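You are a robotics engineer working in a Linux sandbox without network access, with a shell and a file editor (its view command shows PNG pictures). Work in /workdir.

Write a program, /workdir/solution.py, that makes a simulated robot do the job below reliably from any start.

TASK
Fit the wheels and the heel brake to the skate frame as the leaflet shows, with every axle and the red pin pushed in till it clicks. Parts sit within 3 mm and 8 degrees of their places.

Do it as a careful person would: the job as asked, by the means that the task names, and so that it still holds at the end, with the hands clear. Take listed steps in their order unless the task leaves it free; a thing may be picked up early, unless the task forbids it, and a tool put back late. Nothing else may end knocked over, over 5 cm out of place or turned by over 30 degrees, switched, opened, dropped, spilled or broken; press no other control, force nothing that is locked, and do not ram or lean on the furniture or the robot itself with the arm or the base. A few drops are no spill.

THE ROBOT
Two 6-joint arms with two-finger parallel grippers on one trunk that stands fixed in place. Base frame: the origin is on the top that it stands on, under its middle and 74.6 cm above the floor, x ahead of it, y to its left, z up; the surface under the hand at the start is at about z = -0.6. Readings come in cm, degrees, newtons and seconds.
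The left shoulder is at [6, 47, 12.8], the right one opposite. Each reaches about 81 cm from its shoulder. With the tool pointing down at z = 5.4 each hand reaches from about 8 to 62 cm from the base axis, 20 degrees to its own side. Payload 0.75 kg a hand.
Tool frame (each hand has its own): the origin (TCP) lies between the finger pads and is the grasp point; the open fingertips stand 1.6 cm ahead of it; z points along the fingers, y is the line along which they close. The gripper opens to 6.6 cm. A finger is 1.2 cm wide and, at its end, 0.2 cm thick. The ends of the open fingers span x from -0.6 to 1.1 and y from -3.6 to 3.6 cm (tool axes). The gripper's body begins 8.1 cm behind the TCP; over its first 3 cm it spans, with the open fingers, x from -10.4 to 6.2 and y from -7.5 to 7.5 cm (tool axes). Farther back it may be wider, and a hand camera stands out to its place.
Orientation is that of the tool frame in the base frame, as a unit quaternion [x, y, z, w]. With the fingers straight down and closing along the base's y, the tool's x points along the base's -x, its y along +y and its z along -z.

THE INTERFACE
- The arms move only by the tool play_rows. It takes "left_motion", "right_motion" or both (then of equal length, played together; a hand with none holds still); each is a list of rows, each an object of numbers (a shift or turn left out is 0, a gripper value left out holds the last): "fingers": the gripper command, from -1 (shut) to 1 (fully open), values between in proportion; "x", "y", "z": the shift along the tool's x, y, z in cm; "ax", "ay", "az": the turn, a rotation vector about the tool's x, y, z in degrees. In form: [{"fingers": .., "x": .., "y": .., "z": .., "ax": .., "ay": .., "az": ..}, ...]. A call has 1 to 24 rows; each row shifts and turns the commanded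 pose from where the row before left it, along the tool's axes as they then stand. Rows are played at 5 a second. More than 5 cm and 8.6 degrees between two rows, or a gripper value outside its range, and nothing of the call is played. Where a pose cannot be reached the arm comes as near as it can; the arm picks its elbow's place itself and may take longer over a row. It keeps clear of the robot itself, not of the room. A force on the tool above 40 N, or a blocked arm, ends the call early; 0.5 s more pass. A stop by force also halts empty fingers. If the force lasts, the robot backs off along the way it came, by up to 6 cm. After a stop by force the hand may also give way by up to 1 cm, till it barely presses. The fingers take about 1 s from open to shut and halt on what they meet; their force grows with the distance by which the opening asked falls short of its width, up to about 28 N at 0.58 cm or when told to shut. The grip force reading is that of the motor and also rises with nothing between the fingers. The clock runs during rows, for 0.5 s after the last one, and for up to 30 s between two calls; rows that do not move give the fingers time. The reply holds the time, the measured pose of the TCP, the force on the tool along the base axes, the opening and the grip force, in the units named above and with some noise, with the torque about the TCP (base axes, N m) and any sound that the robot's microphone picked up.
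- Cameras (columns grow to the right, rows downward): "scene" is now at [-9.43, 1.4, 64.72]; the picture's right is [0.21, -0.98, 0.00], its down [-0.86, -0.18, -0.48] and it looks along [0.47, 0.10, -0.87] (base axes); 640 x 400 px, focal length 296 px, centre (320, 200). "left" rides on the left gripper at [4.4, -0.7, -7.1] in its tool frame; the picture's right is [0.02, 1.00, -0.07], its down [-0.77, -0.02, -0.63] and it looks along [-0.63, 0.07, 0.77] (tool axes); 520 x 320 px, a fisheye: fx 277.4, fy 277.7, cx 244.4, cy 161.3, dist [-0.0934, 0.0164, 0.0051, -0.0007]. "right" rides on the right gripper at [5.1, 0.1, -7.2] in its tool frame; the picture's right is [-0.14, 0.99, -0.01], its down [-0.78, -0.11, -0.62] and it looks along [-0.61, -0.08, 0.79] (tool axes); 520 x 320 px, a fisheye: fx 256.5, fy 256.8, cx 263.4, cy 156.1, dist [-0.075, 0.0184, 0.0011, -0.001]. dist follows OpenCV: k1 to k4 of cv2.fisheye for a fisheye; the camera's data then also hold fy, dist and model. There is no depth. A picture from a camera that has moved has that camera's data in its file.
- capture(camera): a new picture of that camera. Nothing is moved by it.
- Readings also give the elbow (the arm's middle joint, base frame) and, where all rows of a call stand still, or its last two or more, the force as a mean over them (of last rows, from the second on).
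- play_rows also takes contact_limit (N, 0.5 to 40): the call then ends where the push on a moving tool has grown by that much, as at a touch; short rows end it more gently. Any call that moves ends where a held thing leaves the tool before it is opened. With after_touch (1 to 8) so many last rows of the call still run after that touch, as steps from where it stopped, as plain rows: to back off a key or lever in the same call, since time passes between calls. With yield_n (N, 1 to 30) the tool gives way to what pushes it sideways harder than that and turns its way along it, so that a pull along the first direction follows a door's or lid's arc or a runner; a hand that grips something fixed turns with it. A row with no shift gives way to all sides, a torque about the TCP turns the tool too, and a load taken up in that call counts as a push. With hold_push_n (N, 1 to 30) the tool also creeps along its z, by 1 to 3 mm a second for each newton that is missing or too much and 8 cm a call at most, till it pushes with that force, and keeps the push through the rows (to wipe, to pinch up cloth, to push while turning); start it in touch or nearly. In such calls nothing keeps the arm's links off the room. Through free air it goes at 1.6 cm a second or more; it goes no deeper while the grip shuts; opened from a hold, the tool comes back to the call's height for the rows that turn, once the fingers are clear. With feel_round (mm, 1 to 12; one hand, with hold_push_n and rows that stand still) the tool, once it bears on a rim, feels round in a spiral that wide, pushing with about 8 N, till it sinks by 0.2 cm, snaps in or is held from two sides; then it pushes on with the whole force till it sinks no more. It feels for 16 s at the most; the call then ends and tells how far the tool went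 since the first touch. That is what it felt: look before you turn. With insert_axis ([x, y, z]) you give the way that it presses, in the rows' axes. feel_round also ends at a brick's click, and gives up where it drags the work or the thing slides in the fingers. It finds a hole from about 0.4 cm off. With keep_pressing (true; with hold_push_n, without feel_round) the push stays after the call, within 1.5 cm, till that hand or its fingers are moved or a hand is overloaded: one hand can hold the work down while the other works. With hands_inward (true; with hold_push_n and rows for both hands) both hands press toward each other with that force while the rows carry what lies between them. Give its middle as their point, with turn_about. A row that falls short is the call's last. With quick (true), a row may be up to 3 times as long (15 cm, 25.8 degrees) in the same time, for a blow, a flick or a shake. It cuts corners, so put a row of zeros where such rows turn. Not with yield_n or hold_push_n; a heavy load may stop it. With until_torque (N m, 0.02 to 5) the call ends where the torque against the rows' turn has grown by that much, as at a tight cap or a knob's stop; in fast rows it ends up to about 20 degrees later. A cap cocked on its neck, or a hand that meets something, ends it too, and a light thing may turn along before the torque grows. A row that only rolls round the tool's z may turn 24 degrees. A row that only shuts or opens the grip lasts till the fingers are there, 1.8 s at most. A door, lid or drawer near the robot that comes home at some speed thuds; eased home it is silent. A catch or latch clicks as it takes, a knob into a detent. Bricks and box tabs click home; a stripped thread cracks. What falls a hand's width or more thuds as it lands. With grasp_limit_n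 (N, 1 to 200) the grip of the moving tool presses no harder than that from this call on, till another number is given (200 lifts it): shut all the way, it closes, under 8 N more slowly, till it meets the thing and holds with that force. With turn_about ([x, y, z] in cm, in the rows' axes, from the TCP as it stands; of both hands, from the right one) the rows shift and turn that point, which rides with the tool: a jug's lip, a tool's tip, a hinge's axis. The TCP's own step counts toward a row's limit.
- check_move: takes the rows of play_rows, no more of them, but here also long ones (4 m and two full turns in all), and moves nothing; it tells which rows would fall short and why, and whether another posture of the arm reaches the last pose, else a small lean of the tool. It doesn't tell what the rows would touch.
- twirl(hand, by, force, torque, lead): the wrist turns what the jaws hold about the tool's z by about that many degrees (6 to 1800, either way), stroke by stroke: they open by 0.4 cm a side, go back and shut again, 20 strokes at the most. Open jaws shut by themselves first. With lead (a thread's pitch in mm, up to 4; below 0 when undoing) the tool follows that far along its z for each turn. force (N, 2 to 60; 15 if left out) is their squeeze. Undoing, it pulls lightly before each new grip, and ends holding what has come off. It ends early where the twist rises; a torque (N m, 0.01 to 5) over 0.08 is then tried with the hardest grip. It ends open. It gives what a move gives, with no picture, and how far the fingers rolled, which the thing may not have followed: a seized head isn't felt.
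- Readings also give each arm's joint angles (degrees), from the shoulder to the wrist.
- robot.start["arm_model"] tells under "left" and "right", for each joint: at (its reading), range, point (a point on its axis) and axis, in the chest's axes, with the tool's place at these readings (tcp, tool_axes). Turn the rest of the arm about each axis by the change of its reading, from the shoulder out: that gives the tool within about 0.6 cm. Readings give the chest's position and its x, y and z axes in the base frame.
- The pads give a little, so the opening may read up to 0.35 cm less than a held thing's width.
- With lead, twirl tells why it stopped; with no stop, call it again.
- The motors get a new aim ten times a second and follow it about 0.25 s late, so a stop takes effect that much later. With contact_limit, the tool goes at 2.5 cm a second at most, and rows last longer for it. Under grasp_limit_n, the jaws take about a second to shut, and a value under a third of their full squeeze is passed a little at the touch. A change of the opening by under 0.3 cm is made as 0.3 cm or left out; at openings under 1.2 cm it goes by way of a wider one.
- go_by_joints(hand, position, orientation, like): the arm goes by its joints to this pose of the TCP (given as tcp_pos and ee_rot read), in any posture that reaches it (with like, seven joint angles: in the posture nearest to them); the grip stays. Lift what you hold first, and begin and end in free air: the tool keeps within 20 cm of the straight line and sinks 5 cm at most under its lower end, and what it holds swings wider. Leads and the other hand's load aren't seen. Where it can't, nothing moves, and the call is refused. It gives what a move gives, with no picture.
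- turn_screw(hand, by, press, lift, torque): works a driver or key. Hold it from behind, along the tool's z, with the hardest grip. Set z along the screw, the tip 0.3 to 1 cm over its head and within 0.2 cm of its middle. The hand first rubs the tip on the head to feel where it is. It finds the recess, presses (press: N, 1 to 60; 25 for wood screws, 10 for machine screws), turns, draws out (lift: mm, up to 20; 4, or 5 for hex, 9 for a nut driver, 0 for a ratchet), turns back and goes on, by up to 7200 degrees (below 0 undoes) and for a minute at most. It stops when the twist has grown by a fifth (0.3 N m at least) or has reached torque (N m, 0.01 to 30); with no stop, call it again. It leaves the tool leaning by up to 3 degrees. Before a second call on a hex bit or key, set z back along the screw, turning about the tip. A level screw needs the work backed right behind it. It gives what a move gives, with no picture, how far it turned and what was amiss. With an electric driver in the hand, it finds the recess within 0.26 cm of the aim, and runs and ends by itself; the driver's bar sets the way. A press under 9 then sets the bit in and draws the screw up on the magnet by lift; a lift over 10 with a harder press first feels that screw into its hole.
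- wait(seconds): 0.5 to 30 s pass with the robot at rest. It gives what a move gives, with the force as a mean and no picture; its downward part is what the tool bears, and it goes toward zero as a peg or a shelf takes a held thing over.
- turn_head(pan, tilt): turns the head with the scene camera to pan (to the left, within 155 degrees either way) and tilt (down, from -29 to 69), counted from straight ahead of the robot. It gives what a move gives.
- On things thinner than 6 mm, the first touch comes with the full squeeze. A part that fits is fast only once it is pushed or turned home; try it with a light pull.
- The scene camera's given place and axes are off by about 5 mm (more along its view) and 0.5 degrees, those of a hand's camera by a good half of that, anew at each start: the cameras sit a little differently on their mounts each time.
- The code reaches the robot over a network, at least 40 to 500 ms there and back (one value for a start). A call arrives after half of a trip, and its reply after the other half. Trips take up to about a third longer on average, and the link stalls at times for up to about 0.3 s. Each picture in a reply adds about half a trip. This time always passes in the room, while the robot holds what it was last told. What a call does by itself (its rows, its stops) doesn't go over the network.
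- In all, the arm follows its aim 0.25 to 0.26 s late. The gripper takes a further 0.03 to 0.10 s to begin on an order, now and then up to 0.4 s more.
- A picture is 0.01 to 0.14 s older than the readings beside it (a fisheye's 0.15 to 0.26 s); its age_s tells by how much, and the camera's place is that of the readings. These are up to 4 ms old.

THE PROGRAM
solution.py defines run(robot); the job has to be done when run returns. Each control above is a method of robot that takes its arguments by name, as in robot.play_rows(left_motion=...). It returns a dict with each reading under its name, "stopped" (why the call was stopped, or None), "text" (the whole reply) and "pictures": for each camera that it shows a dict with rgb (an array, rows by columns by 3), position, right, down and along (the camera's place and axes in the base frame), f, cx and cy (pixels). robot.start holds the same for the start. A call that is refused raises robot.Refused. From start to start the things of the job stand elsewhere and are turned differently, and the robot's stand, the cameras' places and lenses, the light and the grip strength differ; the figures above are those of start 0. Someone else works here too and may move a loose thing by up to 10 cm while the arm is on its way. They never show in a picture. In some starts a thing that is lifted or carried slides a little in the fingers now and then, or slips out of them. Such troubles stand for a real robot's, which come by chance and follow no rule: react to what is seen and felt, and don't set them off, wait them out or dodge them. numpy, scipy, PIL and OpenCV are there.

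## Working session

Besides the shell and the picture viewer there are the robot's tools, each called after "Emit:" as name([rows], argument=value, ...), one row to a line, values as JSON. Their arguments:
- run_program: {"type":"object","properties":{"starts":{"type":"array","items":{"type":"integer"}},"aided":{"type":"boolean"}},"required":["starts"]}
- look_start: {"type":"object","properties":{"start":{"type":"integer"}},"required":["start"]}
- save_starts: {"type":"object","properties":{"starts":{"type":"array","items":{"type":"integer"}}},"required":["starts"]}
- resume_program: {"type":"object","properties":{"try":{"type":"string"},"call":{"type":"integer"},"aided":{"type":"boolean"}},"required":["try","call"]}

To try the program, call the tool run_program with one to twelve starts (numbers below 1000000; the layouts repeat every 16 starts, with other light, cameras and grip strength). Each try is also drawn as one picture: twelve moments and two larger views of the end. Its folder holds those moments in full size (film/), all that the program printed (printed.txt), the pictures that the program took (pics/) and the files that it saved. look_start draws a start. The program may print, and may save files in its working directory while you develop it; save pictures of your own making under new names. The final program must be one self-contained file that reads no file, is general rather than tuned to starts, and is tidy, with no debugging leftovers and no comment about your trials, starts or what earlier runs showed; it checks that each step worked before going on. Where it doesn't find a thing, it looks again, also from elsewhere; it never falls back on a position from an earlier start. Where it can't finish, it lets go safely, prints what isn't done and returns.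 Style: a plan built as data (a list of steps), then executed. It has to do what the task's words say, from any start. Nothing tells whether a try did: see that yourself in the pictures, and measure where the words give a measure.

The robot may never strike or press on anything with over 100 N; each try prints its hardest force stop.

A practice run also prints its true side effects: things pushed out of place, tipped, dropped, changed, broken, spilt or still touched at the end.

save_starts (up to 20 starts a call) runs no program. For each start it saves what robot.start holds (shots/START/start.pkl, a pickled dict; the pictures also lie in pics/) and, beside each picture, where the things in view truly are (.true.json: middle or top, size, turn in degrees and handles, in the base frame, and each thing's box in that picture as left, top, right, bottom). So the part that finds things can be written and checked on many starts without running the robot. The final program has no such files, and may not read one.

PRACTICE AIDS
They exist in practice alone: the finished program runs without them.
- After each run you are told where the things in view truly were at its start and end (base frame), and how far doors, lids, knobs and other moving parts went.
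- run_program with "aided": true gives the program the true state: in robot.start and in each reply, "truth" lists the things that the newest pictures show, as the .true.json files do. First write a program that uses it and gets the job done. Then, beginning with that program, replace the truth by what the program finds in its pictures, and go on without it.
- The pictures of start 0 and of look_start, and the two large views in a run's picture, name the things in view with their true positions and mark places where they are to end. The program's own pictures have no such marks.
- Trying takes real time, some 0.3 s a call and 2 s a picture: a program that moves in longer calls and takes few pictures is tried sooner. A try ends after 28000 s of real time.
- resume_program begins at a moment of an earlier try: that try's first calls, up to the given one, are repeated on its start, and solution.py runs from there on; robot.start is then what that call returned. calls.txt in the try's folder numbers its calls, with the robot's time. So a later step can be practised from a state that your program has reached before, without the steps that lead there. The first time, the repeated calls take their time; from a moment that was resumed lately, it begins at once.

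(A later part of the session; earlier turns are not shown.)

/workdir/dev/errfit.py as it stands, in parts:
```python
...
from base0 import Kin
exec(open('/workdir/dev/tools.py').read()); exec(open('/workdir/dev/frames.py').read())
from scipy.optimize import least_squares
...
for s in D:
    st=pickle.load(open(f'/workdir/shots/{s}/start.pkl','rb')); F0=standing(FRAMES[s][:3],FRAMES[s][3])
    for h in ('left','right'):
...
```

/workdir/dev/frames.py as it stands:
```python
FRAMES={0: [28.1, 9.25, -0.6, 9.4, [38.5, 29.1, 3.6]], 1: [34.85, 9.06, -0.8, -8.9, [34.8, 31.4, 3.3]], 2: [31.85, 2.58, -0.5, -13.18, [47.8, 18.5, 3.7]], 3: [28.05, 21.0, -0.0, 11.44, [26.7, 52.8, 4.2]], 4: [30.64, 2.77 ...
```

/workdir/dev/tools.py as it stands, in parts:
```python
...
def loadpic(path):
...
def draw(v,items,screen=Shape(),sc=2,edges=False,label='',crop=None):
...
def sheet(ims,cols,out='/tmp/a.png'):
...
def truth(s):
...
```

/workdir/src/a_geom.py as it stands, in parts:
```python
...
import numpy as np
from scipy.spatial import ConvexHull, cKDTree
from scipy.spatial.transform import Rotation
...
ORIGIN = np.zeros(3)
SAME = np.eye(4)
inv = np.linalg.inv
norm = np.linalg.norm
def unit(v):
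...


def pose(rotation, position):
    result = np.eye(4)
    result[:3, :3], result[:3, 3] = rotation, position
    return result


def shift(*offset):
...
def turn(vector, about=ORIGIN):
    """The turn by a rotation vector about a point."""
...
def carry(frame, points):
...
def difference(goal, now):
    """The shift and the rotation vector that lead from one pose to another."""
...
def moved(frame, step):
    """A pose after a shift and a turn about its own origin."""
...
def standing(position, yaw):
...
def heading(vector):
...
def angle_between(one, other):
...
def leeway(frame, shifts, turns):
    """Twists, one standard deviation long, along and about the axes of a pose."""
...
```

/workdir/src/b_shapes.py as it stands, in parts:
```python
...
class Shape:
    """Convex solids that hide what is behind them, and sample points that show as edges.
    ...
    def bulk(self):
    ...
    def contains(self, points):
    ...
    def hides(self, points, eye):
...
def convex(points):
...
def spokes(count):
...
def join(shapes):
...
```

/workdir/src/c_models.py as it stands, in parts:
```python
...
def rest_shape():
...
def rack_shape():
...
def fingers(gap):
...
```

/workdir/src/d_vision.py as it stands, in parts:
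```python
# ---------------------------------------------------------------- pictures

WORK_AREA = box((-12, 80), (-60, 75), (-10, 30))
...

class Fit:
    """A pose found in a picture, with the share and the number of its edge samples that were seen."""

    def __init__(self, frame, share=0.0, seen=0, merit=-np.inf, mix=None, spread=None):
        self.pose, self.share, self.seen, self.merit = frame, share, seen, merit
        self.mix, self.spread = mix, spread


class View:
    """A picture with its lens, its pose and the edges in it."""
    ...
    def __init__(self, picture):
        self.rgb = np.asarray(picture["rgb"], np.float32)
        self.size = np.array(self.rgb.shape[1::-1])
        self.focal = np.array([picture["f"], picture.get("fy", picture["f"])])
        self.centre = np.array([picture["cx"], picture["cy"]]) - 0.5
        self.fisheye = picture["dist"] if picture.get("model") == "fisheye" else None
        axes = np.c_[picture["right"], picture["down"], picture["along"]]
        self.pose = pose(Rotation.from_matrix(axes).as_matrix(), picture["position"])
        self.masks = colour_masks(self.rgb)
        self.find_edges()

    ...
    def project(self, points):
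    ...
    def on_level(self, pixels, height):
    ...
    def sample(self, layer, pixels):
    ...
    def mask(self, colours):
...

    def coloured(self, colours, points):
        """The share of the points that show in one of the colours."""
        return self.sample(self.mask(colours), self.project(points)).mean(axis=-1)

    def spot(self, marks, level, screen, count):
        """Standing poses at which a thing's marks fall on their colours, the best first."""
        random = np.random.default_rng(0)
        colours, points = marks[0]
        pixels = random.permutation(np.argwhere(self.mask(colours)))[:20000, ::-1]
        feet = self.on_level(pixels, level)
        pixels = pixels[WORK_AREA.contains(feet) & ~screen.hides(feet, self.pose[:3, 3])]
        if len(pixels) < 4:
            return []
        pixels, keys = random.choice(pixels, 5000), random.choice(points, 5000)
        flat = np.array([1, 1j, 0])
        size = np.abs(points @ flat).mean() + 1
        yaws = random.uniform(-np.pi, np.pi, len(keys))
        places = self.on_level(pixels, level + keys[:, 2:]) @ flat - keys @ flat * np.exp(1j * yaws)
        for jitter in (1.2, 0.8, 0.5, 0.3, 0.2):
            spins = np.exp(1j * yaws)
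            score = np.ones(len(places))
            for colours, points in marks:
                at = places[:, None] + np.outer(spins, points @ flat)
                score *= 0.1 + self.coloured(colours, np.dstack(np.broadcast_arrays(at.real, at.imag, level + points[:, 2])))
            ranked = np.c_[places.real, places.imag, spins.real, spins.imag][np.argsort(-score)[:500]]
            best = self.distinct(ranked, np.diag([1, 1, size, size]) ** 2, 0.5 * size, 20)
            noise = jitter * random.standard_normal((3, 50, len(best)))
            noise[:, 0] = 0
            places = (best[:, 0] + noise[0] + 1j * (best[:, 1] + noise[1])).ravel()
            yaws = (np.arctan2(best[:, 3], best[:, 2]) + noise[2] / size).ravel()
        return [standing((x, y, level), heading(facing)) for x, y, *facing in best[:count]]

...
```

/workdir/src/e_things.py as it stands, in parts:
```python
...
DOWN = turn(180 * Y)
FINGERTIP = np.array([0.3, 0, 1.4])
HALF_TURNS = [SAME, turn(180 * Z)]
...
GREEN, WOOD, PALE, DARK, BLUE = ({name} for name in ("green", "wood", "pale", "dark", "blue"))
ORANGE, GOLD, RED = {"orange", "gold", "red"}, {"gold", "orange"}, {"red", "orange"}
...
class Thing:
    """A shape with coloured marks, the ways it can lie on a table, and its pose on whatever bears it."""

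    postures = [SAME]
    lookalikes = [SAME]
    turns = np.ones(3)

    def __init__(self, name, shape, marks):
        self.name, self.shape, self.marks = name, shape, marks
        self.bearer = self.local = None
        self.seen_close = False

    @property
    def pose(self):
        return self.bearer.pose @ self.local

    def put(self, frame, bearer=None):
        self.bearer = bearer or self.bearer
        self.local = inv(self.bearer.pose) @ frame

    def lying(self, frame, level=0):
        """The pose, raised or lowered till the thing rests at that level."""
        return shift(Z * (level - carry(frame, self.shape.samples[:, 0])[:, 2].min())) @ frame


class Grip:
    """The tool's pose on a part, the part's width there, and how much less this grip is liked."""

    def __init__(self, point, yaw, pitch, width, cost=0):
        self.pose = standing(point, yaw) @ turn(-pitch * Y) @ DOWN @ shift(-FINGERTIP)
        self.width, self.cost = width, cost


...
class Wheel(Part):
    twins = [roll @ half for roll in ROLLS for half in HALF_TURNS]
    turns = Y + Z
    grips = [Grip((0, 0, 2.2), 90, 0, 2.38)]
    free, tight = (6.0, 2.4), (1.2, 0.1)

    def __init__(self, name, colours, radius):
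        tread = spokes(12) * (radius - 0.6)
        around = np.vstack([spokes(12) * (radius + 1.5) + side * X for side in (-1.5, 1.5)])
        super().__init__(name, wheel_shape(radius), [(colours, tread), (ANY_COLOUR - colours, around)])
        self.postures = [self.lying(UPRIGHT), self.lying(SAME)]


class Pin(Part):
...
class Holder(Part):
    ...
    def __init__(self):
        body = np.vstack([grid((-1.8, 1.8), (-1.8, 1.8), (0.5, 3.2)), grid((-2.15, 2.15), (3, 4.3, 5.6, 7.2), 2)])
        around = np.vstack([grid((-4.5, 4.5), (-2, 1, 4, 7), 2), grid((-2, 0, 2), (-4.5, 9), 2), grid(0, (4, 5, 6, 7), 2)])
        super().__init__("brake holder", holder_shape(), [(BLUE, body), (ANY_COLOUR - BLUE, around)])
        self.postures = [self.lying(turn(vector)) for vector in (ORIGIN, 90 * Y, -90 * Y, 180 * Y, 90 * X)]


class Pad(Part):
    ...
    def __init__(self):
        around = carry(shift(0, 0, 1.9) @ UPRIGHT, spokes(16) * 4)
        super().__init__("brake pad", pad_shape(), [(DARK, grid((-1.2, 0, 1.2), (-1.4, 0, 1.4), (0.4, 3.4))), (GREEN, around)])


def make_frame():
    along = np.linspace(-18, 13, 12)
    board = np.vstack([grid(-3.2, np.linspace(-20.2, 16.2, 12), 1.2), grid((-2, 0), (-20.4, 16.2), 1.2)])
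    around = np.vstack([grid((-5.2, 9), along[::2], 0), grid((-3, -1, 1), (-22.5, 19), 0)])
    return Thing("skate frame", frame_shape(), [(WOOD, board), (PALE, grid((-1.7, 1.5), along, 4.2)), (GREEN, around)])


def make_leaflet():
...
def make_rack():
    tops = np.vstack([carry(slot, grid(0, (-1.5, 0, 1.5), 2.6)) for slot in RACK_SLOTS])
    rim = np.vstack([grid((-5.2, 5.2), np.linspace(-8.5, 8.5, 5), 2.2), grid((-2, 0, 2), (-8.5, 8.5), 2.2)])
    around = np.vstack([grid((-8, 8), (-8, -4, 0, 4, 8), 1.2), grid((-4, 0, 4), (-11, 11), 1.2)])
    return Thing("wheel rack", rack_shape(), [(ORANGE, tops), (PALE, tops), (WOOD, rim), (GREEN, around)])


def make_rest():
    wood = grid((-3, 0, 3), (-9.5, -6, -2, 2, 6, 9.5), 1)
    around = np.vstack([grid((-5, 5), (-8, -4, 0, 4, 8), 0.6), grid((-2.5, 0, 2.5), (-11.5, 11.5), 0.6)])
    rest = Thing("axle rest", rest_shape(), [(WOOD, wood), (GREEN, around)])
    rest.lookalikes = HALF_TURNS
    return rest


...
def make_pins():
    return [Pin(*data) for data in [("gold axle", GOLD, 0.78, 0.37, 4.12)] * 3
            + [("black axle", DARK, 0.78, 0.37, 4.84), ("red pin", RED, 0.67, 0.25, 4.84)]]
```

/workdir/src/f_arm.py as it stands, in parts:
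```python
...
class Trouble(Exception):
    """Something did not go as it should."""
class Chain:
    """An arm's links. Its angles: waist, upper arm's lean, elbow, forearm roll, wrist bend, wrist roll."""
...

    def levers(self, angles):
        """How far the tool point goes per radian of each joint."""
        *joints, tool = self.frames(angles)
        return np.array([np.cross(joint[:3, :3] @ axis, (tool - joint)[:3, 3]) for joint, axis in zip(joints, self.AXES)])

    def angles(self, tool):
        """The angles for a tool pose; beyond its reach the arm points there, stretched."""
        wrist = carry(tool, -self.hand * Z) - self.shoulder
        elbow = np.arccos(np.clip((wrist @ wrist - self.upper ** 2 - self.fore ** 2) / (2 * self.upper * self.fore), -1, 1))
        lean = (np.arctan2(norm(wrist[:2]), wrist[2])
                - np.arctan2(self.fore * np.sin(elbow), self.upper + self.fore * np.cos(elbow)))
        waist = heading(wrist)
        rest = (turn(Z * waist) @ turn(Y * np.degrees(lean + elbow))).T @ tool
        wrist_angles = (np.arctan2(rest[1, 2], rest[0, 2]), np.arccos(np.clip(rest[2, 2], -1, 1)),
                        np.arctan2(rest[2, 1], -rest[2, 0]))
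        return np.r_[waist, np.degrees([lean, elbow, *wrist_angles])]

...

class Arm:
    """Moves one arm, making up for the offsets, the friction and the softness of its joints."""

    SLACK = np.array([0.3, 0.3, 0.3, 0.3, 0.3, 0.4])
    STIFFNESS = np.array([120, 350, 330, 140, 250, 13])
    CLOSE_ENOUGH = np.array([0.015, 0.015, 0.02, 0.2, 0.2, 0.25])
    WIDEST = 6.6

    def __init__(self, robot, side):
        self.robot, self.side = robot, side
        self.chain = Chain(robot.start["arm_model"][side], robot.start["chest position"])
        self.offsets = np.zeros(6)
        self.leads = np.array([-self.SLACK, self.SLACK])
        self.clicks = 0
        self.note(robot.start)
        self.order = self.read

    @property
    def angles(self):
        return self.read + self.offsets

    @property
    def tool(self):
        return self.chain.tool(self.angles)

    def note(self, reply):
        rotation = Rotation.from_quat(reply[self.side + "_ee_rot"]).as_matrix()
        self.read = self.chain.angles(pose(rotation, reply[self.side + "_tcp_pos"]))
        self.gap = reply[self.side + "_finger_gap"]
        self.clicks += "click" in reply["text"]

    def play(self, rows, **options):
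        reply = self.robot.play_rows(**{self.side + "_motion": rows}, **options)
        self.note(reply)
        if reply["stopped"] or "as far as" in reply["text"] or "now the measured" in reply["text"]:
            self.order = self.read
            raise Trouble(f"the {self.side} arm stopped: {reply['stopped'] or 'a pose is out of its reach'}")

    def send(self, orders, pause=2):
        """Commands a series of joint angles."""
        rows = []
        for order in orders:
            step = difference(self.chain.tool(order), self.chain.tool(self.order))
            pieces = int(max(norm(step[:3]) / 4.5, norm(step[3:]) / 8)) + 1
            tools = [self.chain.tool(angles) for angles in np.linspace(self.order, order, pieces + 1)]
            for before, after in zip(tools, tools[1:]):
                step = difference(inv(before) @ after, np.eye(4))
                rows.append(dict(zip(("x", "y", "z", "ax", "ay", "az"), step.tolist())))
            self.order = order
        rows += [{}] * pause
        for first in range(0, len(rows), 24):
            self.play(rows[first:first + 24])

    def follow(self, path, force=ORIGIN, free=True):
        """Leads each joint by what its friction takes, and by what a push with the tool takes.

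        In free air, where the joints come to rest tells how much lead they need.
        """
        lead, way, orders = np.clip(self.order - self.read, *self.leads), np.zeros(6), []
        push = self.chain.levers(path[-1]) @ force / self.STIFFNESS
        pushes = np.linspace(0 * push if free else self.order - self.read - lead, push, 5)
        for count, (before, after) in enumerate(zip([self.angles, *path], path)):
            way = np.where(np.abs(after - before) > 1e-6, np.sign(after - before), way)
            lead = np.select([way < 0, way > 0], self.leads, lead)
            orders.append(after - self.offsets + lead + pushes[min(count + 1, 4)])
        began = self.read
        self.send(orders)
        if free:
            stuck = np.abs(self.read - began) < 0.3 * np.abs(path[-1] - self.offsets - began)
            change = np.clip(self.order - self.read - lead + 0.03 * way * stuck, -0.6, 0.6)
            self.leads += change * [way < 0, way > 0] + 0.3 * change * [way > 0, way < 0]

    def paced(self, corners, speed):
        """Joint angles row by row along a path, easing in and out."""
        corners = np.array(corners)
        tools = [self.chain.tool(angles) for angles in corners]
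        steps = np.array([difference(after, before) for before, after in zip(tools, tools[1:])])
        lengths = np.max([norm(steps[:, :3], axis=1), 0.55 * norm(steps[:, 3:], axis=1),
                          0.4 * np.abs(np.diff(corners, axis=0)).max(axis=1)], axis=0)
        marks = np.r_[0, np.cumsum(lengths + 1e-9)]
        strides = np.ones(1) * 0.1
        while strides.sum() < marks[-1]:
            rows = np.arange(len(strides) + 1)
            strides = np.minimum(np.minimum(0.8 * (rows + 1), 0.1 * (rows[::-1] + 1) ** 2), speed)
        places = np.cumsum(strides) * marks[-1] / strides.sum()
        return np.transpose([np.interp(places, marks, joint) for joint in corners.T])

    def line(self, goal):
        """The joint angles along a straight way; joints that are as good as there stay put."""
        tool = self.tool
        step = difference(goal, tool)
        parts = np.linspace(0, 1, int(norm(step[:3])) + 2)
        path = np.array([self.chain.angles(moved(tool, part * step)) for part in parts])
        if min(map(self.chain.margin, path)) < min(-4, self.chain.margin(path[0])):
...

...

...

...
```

View /tmp/a.png

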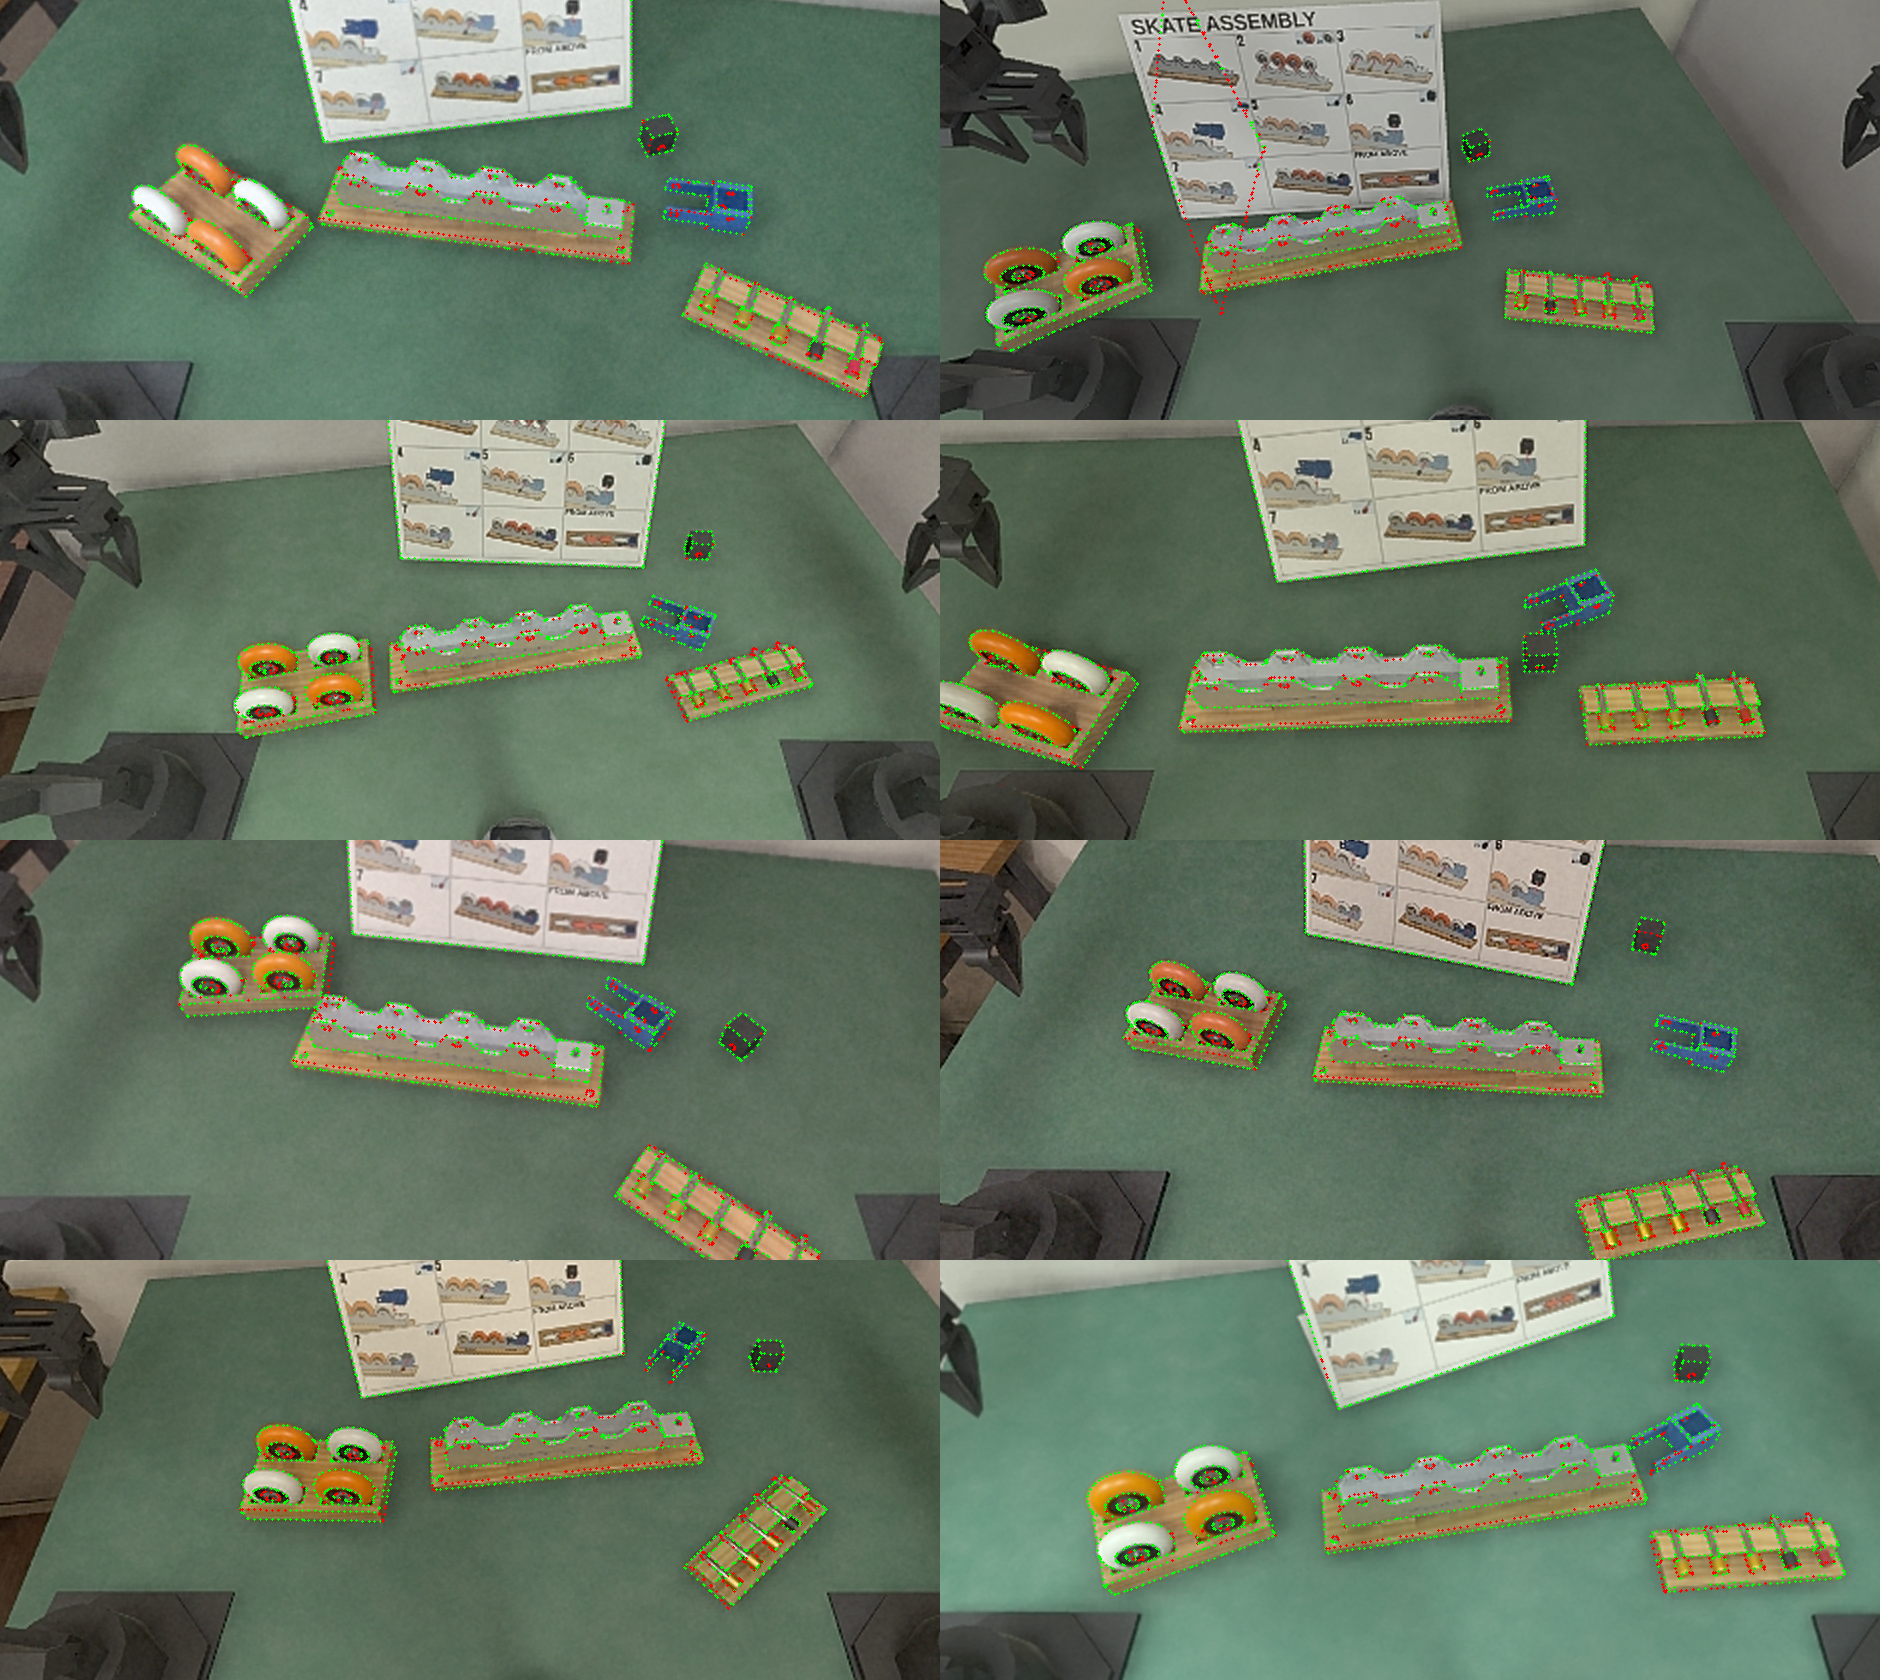

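```bash
cd /workdir && python - <<'E'
p='src/d_vision.py'; s=open(p).read()
s=s.replace('''    def coloured(self, colours, points):
        """The share of the points that show in one of the colours."""
        return self.sample(self.mask(colours), self.project(points)).mean(axis=-1)

    def spot(self, marks, level, screen, count):
        """Standing poses at which a thing's marks fall on their colours, the best first."""
        random = np.random.default_rng(0)
        colours, points = marks[0]
        pixels = random.permutation(np.argwhere(self.mask(colours)))[:20000, ::-1]
        feet = self.on_level(pixels, level)
        pixels = pixels[WORK_AREA.contains(feet) & ~screen.hides(feet, self.pose[:3, 3])]
''','''    def coloured(self, colours, points, screen=Shape()):
        """The share of the points that show in one of the colours; hidden ones count half."""
        hits = self.sample(self.mask(colours), self.project(points))
        return np.where(screen.hides(points, self.pose[:3, 3]), 0.5, hits).mean()

    def spot(self, marks, level, screen, count):
        """Standing poses at which a thing's marks fall on their colours, the best first."""
        random = np.random.default_rng(0)
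        coarse = np.dstack(np.meshgrid(*(np.arange(1.5, extent, 4) for extent in self.size)))
        hidden = screen.hides(self.on_level(coarse.reshape(-1, 2), level), self.pose[:3, 3])
        hidden = cv2.resize(hidden.reshape(coarse.shape[:2]).astype(np.float32), tuple(self.size)) > 0.5
        layers = [np.where(hidden, 0.3 + 0.4 * self.mask(colours), self.mask(colours)) for colours, _ in marks]
        pixels, points = np.argwhere(layers[0] == 1)[:, ::-1], marks[0][1]
        pixels = pixels[WORK_AREA.contains(self.on_level(pixels, level))]
''')
s=s.replace('''            for colours, points in marks:
                at = places[:, None] + np.outer(spins, points @ flat)
                score *= 0.1 + self.coloured(colours, np.dstack(np.broadcast_arrays(at.real, at.imag, level + points[:, 2])))
''','''            for layer, (_, points) in zip(layers, marks):
                at = places[:, None] + np.outer(spins, points @ flat)
                at = np.dstack(np.broadcast_arrays(at.real, at.imag, level + points[:, 2]))
                score *= 0.1 + self.sample(layer, self.project(at)).mean(axis=1)
''')
open(p,'w').write(s)

p='src/e_things.py'; s=open(p).read()
s=s.replace('''    def put(self''','''    @property
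    def found(self):
        return self.bearer is not None and (not isinstance(self.bearer, Thing) or self.bearer.found)

    def whole(self):
        """The shape to look for."""
        return self.shape

    def put(self''')
s=s.replace('''    turns = np.ones(3)
''','''    contents = ()
''').replace('''    turns = Y + Z
''','')
s=s.replace('''class Grip:''','''class Stand(Thing):
    """A thing with parts in its slots."""

    lookalikes = HALF_TURNS

    def __init__(self, name, shape, marks, slots, parts):
        super().__init__(name, shape, marks)
        self.slots, self.parts = slots, parts
        for part, slot in zip(parts, slots):
            part.bearer, part.local = self, slot

    @property
    def contents(self):
        return [part for part in self.parts if part.bearer is self]

    def whole(self):
        return self.shape + join(part.shape.at(part.local) for part in self.contents)

    def sort(self, view):
        """Tells by their colours which part is in which slot."""
        shares = [[view.coloured(part.marks[0][0], carry(self.pose @ slot, part.marks[0][1])) for slot in self.slots]
                  for part in self.contents]
        for part, index in zip(self.contents, linear_sum_assignment(shares, maximize=True)[1]):
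            part.local = self.slots[index]


class Grip:''')
s=s.replace('''    return Thing("wheel rack", rack_shape(), [(ORANGE, tops), (PALE, tops), (WOOD, rim), (GREEN, around)])
''','''    wheels = [Wheel(*data) for data in [("white wheel", PALE, 3.6), ("orange wheel", ORANGE, 3.8)] * 2]
    return Stand("wheel rack", rack_shape(), [(WOOD, rim), (ORANGE, tops), (PALE, tops), (GREEN, around)], RACK_SLOTS, wheels)
''')
s=s[:s.index('    rest = Thing("axle rest"')]+'''    pins = [Pin("gold axle", GOLD, 0.78, 0.37, 4.12) for _ in range(3)]
    pins += [Pin("black axle", DARK, 0.78, 0.37, 4.84), Pin("red pin", RED, 0.67, 0.25, 4.84)]
    return Stand("axle rest", rest_shape(), [(WOOD, wood), (GREEN, around)], REST_SLOTS, pins)


'''
open(p,'w').write(s)
p='src/a_geom.py'; s=open(p).read()
s=s.replace("from scipy.spatial import","from scipy.optimize import linear_sum_assignment\nfrom scipy.spatial import",1); open(p,'w').write(s)

p='src/f_arm.py'; s=open(p).read()
a=s.index('    def levers('); b=s.index('    def angles(self, tool)')
s=s[:a]+'''    def twists(self, angles):
        """The hand's twist for a degree of each joint."""
        return np.vstack([leeway(joint, 0, axis) for joint, axis in zip(self.frames(angles), self.AXES)])

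    def levers(self, angles):
        """How far the tool point goes for a radian of each joint."""
        slide, spin = np.hsplit(np.degrees(self.twists(angles)), 2)
        return slide + np.cross(spin, self.tool(angles)[:3, 3])

'''+s[b:]
s=s[:s.index('class Arm:')]+'''class Arm:
    """Moves one arm, making up for the offsets, the friction and the softness of its joints."""

    SLACK = np.array([0.25, 0.4, 0.35, 0.22, 0.2, 0.22])
    STIFFNESS = np.array([120, 350, 330, 140, 250, 13])
    CLOSE_ENOUGH = np.array([0.03, 0.03, 0.04, 0.35, 0.35, 0.35])
    WIDEST = 6.6

    def __init__(self, robot, side):
        self.robot, self.side = robot, side
        self.chain = Chain(robot.start["arm_model"][side], robot.start["chest position"])
        self.home = np.array([12 if side == "left" else 2, -18, 102, 0, 96, 0])
        self.offsets, self.sag, self.push = np.zeros((3, 6))
        self.slack = self.SLACK
        self.clicks = 0
        self.command = self.note(robot.start)
        self.bracket = self.mount = inv(self.command) @ camera_pose(robot.start["pictures"][side])

    @property
    def angles(self):
        return self.read + self.offsets

    @property
    def pose(self):
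        return self.chain.tool(self.angles)

    def balls(self, angles, gap):
        """Middles and radii of balls that stand for the hand and the forearm."""
        frames = self.chain.frames(angles)
        hand = [(x, side * (gap / 2 + y), 1.68 - back, 0) for side in (-1, 1) for back in (0, 0.7, 1.5, 2.5, 4, 5.7)
                for x in (-0.21 - 0.37 * back, 0.79 + 0.21 * back) for y in (0.1 * back, 0.19 + 0.44 * back)]
        hand += [(-0.5, y, -10, 2.7) for y in (-5.4, -2.7, 0, 2.7, 5.4)]
        hand = np.array(hand + [(0, 0, -14, 4), (-8, 0, -10.5, 2.8), (-5, 0, -13, 2.5), (*self.mount[:3, 3], 2)])
        forearm = np.linspace(frames[2][:3, 3], frames[3][:3, 3], 5)
        return np.vstack([carry(frames[-1], hand[:, :3]), forearm]), np.r_[hand[:, 3], [4] * 5]

    def note(self, reply):
        tool = pose(Rotation.from_quat(reply[self.side + "_ee_rot"]).as_matrix(), reply[self.side + "_tcp_pos"])
        self.read = self.chain.angles(tool)
        self.gap = reply[self.side + "_finger_gap"]
        self.clicks += "click" in reply["text"]
        return tool

    def look(self):
        view = View(self.robot.capture(camera=self.side)["pictures"][self.side])
        self.read = self.chain.angles(view.pose @ inv(self.bracket))
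        view.pose = self.pose @ self.mount
        return view

    def play(self, rows):
        reply = self.robot.play_rows(**{self.side + "_motion": rows})
        tool = self.note(reply)
        if reply["stopped"] or "as far as" in reply["text"] or "now the measured" in reply["text"]:
            self.command, self.push = tool, np.zeros(6)
            raise Trouble(f"the {self.side} arm stopped: {reply['stopped'] or 'a pose is out of its reach'}")

    def send(self, orders):
        """Commands a series of joint angles."""
        rows = []
        for order in orders:
            step = difference(self.chain.tool(order), self.command)
            pieces = int(max(norm(step[:3]) / 4.4, norm(step[3:]) / 7.8)) + 1
            for angles in np.linspace(self.chain.angles(self.command), order, pieces + 1)[1:]:
                step = difference(inv(self.command) @ self.chain.tool(angles), SAME).round(2)
                rows.append(dict(zip(("x", "y", "z", "ax", "ay", "az"), step.tolist())))
                self.command = self.command @ moved(SAME, step)
        rows += [{}] * 2
        for first in range(0, len(rows), 24):
            self.play(rows[first:first + 24])

    def follow(self, path, force=None):
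        """Leads each joint by what its friction takes, and by what a push with that force takes.

        With no force given the hand is in free air, and where it comes to rest tells the joints' sag and slack.
        """
        push = np.zeros(6) if force is None else self.chain.levers(path[-1]) @ force / self.STIFFNESS
        pushes = np.linspace(self.push, push, int(np.abs(push - self.push).max() / 0.8) + 2)[1:]
        path = [*path] + [path[-1]] * (len(pushes) - len(path))
        lead = np.clip(self.chain.angles(self.command) - self.push - self.read - self.sag, -self.slack, self.slack)
        way, orders = np.zeros(6), []
        for row, (before, after) in enumerate(zip([self.angles, *path], path)):
            way = np.where(np.abs(after - before) > 1e-6, np.sign(after - before), way)
            lead = np.where(way, way * self.slack, 0.7 * lead)
            orders.append(after - self.offsets + self.sag + lead + pushes[min(row, len(pushes) - 1)])
        self.push = push
        far = np.abs(path[-1] - self.angles).max() > 5
        self.send(orders)
        if force is None:
            miss = np.clip(path[-1] - self.angles, -0.8, 0.8) * np.abs(way)
            self.sag = self.sag + (0.75 if far else 0.5) * miss
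            self.slack = np.clip(self.slack + (0.05 if far else 0.2) * miss * way, 0.4 * self.SLACK, 2.5 * self.SLACK)

    def paced(self, corners, speed):
        """Joint angles row by row along a path, easing in and out."""
        corners = np.array(corners)
        marks = np.r_[0, np.cumsum(self.lengths(corners) + 1e-9)]
        strides = np.array([0.1])
        while strides.sum() < marks[-1]:
            rows = np.arange(len(strides) + 1)
            strides = np.minimum(np.minimum(0.8 * (rows + 1), 0.1 * (rows[::-1] + 1) ** 2), speed)
        places = np.cumsum(strides) * marks[-1] / strides.sum()
        return np.transpose([np.interp(places, marks, joint) for joint in corners.T])

    def lengths(self, path):
        """How long each piece of a path is, turns counted in."""
        tools = [self.chain.tool(angles) for angles in path]
        steps = np.array([difference(after, before) for before, after in zip(tools, tools[1:])])
        return np.max([norm(steps[:, :3], axis=1), 0.55 * norm(steps[:, 3:], axis=1),
                       0.4 * np.abs(np.diff(path, axis=0)).max(axis=1)], axis=0)

    def line(self, goal):
        """The joint angles along a straight way; joints that are as good as there stay put."""
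        tool = self.pose
        step = difference(goal, tool)
        parts = np.linspace(0, 1, int(norm(step[:3])) + 2)
        path = np.array([self.chain.angles(moved(tool, part * step)) for part in parts])
        if min(map(self.chain.margin, path)) < min(-3, self.chain.margin(path[0]) - 0.5):
            raise Trouble(f"the {self.side} arm doesn't reach that far")
        if norm(step[:3]) > 0.6:
            return path
        change, levers = path[-1] - path[0], self.chain.levers(path[-1])
        spared = change[3:] * (np.abs(change) < self.CLOSE_ENOUGH)[3:]
        change += np.r_[np.linalg.solve(levers[:3].T, spared @ levers[3:]), -spared]
        return [path[0], path[0] + change * (np.abs(change) >= self.CLOSE_ENOUGH)]

    def slide(self, goal, speed=1.2, force=None):
        self.follow(self.paced(self.line(goal), speed), force)

    def settle(self, goal, within, loose=ORIGIN):
        """Goes to a pose in free air and corrects till it is there; a miss along `loose` counts less."""
        for attempt in range(7):
            miss, askew = np.split(difference(goal, self.pose), 2)
            if max(norm(miss - 0.6 * (miss @ loose) * loose), norm(askew) / 10) < within + 0.008 * attempt:
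                return
            self.slide(goal)

    def set_gap(self, gap):
        self.play([{"fingers": float(np.interp(gap, (0, self.WIDEST), (-1, 1)))}, {}, {}])


'''
open(p,'w').write(s)
p='src/d_vision.py'; s=open(p).read()
s=s.replace('''        axes = np.c_[picture["right"], picture["down"], picture["along"]]
        self.pose = pose(Rotation.from_matrix(axes).as_matrix(), picture["position"])
''','''        self.pose = camera_pose(picture)
''').replace('''class Fit:''','''def camera_pose(picture):
    axes = np.c_[picture["right"], picture["down"], picture["along"]]
    return pose(Rotation.from_matrix(axes).as_matrix(), picture["position"])


class Fit:''')
open(p,'w').write(s)
E
cat > src/g_calibration.py <<'E'
class Calibration:
    """A Kalman filter over what the readings leave out, fed by the hand cameras' pictures.

    For each arm: steady offsets of its joints, offsets that wander with its posture, and how its
    camera sits. Last: the shift and the yaw of the skate frame from where it was first seen.
    """

    STEADY = np.array([1.2, 0.6, 0.6, 2.5, 2.0, 3.2])
    WANDER = np.array([0.06, 0.06, 0.08, 0.15, 0.15, 0.15])
    CAMERA = np.array([0.3, 0.3, 0.35, 0.35, 0.35, 0.35])
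    FRAME = np.array([1.0, 1.0, 0.5, 0.6])

    def __init__(self, arms, frame):
        self.blocks = dict(zip(arms, np.arange(36).reshape(2, 3, 6)))
        self.postures = {arm: arm.read for arm in arms}
        self.first = self.pose = frame
        self.state = np.zeros(40)
        self.spread = np.diag(np.hstack([self.STEADY, self.WANDER, self.CAMERA] * 2 + [self.FRAME]) ** 2)

    def see_fingers(self, arm, view):
        slopes = np.zeros((40, 6))
        slopes[self.blocks[arm][2]] = -leeway(view.pose, 1, 1)
        return self.update(arm, view, fingers(arm.gap), arm.pose, slopes, Shape(), 0.55)

    def see_frame(self, arm, view, shape, screen):
        steady, wander, camera = self.blocks[arm]
        kept = 0.97 * np.exp(-norm(arm.read - self.postures[arm]) / 40)
        self.postures[arm] = arm.read
        self.state[wander] *= kept
        self.spread[wander] *= kept
        self.spread[:, wander] *= kept
        self.spread[wander, wander] += (1 - kept ** 2) * self.WANDER ** 2
        self.apply(arm, view)
        slopes = np.zeros((40, 6))
        slopes[steady] = slopes[wander] = -arm.chain.twists(arm.angles)
        slopes[camera] = -leeway(view.pose, 1, 1)
        slopes[-4:] = leeway(self.pose, 1, Z)
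        return self.update(arm, view, shape, self.pose, slopes, screen, 0.45)

    def update(self, arm, view, shape, guess, slopes, screen, least):
        """Fits the shape with the leeway that the state's spread gives it; tells whether it was seen."""
        root = np.linalg.cholesky(self.spread)
        mixes, sizes, twists = np.linalg.svd(np.vstack([root.T @ slopes, leeway(arm.pose, 0.02, 0.12)]), False)
        fit = view.fit(shape, guess, sizes[:, None] * twists, screen)
        if fit.share < least or fit.seen < 40:
            return False
        gain = root @ mixes[:40]
        self.state += gain @ fit.mix
        self.spread += np.diag(0.05 * gain @ fit.mix) ** 2 - gain @ (np.eye(6) - fit.spread) @ gain.T
        self.apply(arm, view)
        return True

    def apply(self, looking, view):
        for arm, block in self.blocks.items():
            steady, wander, camera = self.state[block]
            arm.offsets, arm.mount = steady + wander, arm.bracket @ moved(SAME, camera)
        self.pose = moved(self.first, np.r_[self.state[-4:-1], self.state[-1] * Z])
        view.pose = looking.pose @ looking.mount


E
cat > src/h_bench.py <<'E'
# ---------------------------------------------------------------- the bench

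class Room:
    """Obstacles for one arm, and the ways past them."""

    def __init__(self, arm, obstacles, gap, load=None):
        self.arm, self.gap = arm, gap
        self.planes = np.vstack([planes for planes, _, _ in obstacles.solids])
        self.starts = np.cumsum([0] + [len(planes) for planes, _, _ in obstacles.solids[:-1]])
        self.load = carry(load.local, load.shape.samples[::17, 0]) if load else np.zeros((0, 3))

    def clearance(self, angles):
        middles, radii = self.arm.balls(angles, self.gap)
        middles = np.vstack([middles, carry(self.arm.chain.tool(angles), self.load)])
        heights = middles @ self.planes[:, :3].T + self.planes[:, 3]
        return (np.maximum.reduceat(heights, self.starts, axis=1).min(axis=1) - np.pad(radii, (0, len(self.load)))).min()

    def cost(self, tools, room=1.0):
        """How awkward these poses are, with this much room wanted; infinite if one can't be taken."""
        tilt = angle_between(tools[0][:3, 2], -Z)
        if tilt > 100:
            return np.inf
        angles = np.array([self.arm.chain.angles(tool) for tool in tools])
        margin = self.arm.chain.margin(angles - self.arm.offsets)
        if margin < 0 or np.ptp(angles, axis=0).max() > 60:
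            return np.inf
        clearance = min(map(self.clearance, angles)) / room
        if clearance < 0.1:
            return np.inf
        return (tilt / 35) ** 2 + 4 * max(1 - margin / 25, 0) ** 2 + 1 / min(clearance, 1) + (angles[0, 5] / 200) ** 2

    def raised(self, angles, height):
        """The posture with the arm swung up at the shoulder, till the tool is about that high."""
        reach = self.arm.chain.tool(angles)[:3, 3] - self.arm.chain.shoulder
        rise = height - reach[2] - self.arm.chain.shoulder[2]
        straight_up = self.arm.chain.angles(shift(Z * rise) @ self.arm.chain.tool(angles))
        if self.arm.chain.margin(straight_up) > 5 and np.abs(straight_up - angles).max() < 70:
            return straight_up
        return angles - np.eye(6)[1] * np.degrees(rise / norm(reach[:2]))

    def route(self, goal):
        """Joint angles along the first way that keeps well off everything, else along the best."""
        now, home = self.arm.angles, self.arm.home
        top = max(self.arm.chain.tool(angles)[2, 3] for angles in (now, goal))
        tucked = [np.r_[angles[0], 5, 95, home[3:]] for angles in (now, goal)]
        routes = [[now, goal]] + [[now, self.raised(now, top + rise), *between, self.raised(goal, top + rise), goal]
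                                  for between in ([], tucked) for rise in (2, 5, 9, 14, 20)]
        rated = []
        for corners in routes:
            path = np.array(corners)
            for _ in range(4):
                cuts = np.stack([0.8 * path[:-1] + 0.2 * path[1:], 0.2 * path[:-1] + 0.8 * path[1:]], 1)
                path = np.vstack([now, cuts.reshape(-1, 6), goal])
            marks = np.r_[0, np.cumsum(self.arm.lengths(path))]
            places = np.linspace(0, marks[-1], int(marks[-1] / 1.5) + 2)
            path = np.transpose([np.interp(places, marks, joint) for joint in path.T])
            if self.arm.chain.margin(path) < min(self.arm.chain.margin(path[[0, -1]]), 0) - 1:
                continue
            gaps = np.array([self.clearance(angles) for angles in path])
            wanted = np.minimum(np.minimum(gaps[0] + 0.2 * places, gaps[-1] + 0.2 * places[::-1]) - 0.3, 2.2)
            lack = (wanted - gaps).max()
            if lack <= 0:
                return path
            if gaps.min() > min(gaps[0], gaps[-1], 1.0) - 0.2:
                rated.append((lack, path))
        if not rated:
            raise Trouble(f"no free way for the {self.arm.side} arm")
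        return min(rated, key=lambda entry: entry[0])[1]


class Bench:
    """The arms and the things on the table: finds the things, and moves the arms among them."""

    HEAD_TURNS = [(5, 54), (28, 55), (-25, 55), (0, 68), (0, 42)]
    TABLE_LEVEL = -0.5

    def __init__(self, robot):
        self.robot = robot
        self.arms = [Arm(robot, side) for side in ("left", "right")]
        self.frame, self.rack, self.rest, self.holder = make_frame(), make_rack(), make_rest(), Holder()
        self.parts = [self.holder, Pad(), *self.rack.parts, *self.rest.parts]
        self.things = [self.frame, make_leaflet(), self.rack, self.rest, *self.parts]
        self.calibration = None
        head = robot.start["pictures"]["scene"]["position"]
        circle = carry(UPRIGHT, spokes(12))
        posts = [(ORIGIN, head, 3), (-Z, 2.5 * Z, 6.5)]
        posts += [(arm.chain.shoulder - 14 * Z, arm.chain.shoulder + 3 * Z, 8) for arm in self.arms]
        self.body = Shape(solids=[convex(np.vstack([foot + radius * circle, top + radius * circle]))
                                  for foot, top, radius in posts])

    @property
    def level(self):
        return self.frame.pose[2, 3] if self.frame.found else self.TABLE_LEVEL

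    def load(self, arm):
        return next((part for part in self.parts if part.bearer is arm), None)

    def others(self, *without):
        return join(thing.shape.bulk().at(thing.pose) for thing in self.things if thing.found and thing not in without)

    def screen(self, thing):
        """What may hide a thing."""
        return self.others(thing, *thing.contents) + join(fingers(arm.gap).bulk().at(arm.pose) for arm in self.arms)

    def room(self, arm, gap=None, without=None):
        """The arm's room with what it holds, or for its bare hand at a part."""
        load = None if without else self.load(arm)
        bounds = Shape(solids=[(np.array([plane]), ORIGIN, np.inf) for plane in ((0, 0, 1, -self.level), (0, 1, 0, 66))])
        return Room(arm, self.others(load, without) + self.body + bounds, arm.gap if gap is None else gap, load)

    def travel(self, arm, goal):
        angles = goal if goal.ndim == 1 else arm.chain.angles(goal)
        if np.abs(angles - arm.angles).max() > 0.5:
            arm.follow(arm.paced(self.room(arm).route(angles), 4))

    def park(self, *arms):
        for arm in arms:
            if np.abs(arm.angles - arm.home).max() > 10:
                self.travel(arm, arm.home)

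    def go(self, arm, goal):
        self.park(*(other for other in self.arms if other is not arm))
        self.travel(arm, goal)

    def viewpoint(self, arm, point, distance, yaw=None):
        """The cost and the tool's pose of the handiest clear view of a point, looking along about that yaw."""
        room, eye = self.room(arm, arm.WIDEST), arm.mount[:3, 3]
        aim = shift(-eye - distance * unit(FINGERTIP + 0.5 * X - eye))
        outward = point - arm.chain.shoulder
        lean_axis = unit(np.cross(outward, Z))
        views = []
        for swing, lean in itertools.product(range(-90, 91, 15), range(-30, 61, 10)):
            tool = shift(point) @ turn(lean * lean_axis) @ turn(Z * (swing + (heading(outward) if yaw is None else yaw))) @ DOWN @ aim
            views.append((room.cost([tool], 15) + (swing / (90 if yaw is None else 20)) ** 2, tool))
        return min(views, key=lambda view: view[0])

    def look_at(self, arm, point, distance, yaw=None):
        cost, tool = self.viewpoint(arm, point, distance, yaw)
        if cost == np.inf:
            raise Trouble(f"the {arm.side} hand has no place to look from")
        self.go(arm, tool)
        return arm.look()

    def find(self, thing, view):
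        """Searches a whole picture for a thing on the table; tells whether it is there."""
        screen, shape, best = self.screen(thing), thing.whole(), (0, None)
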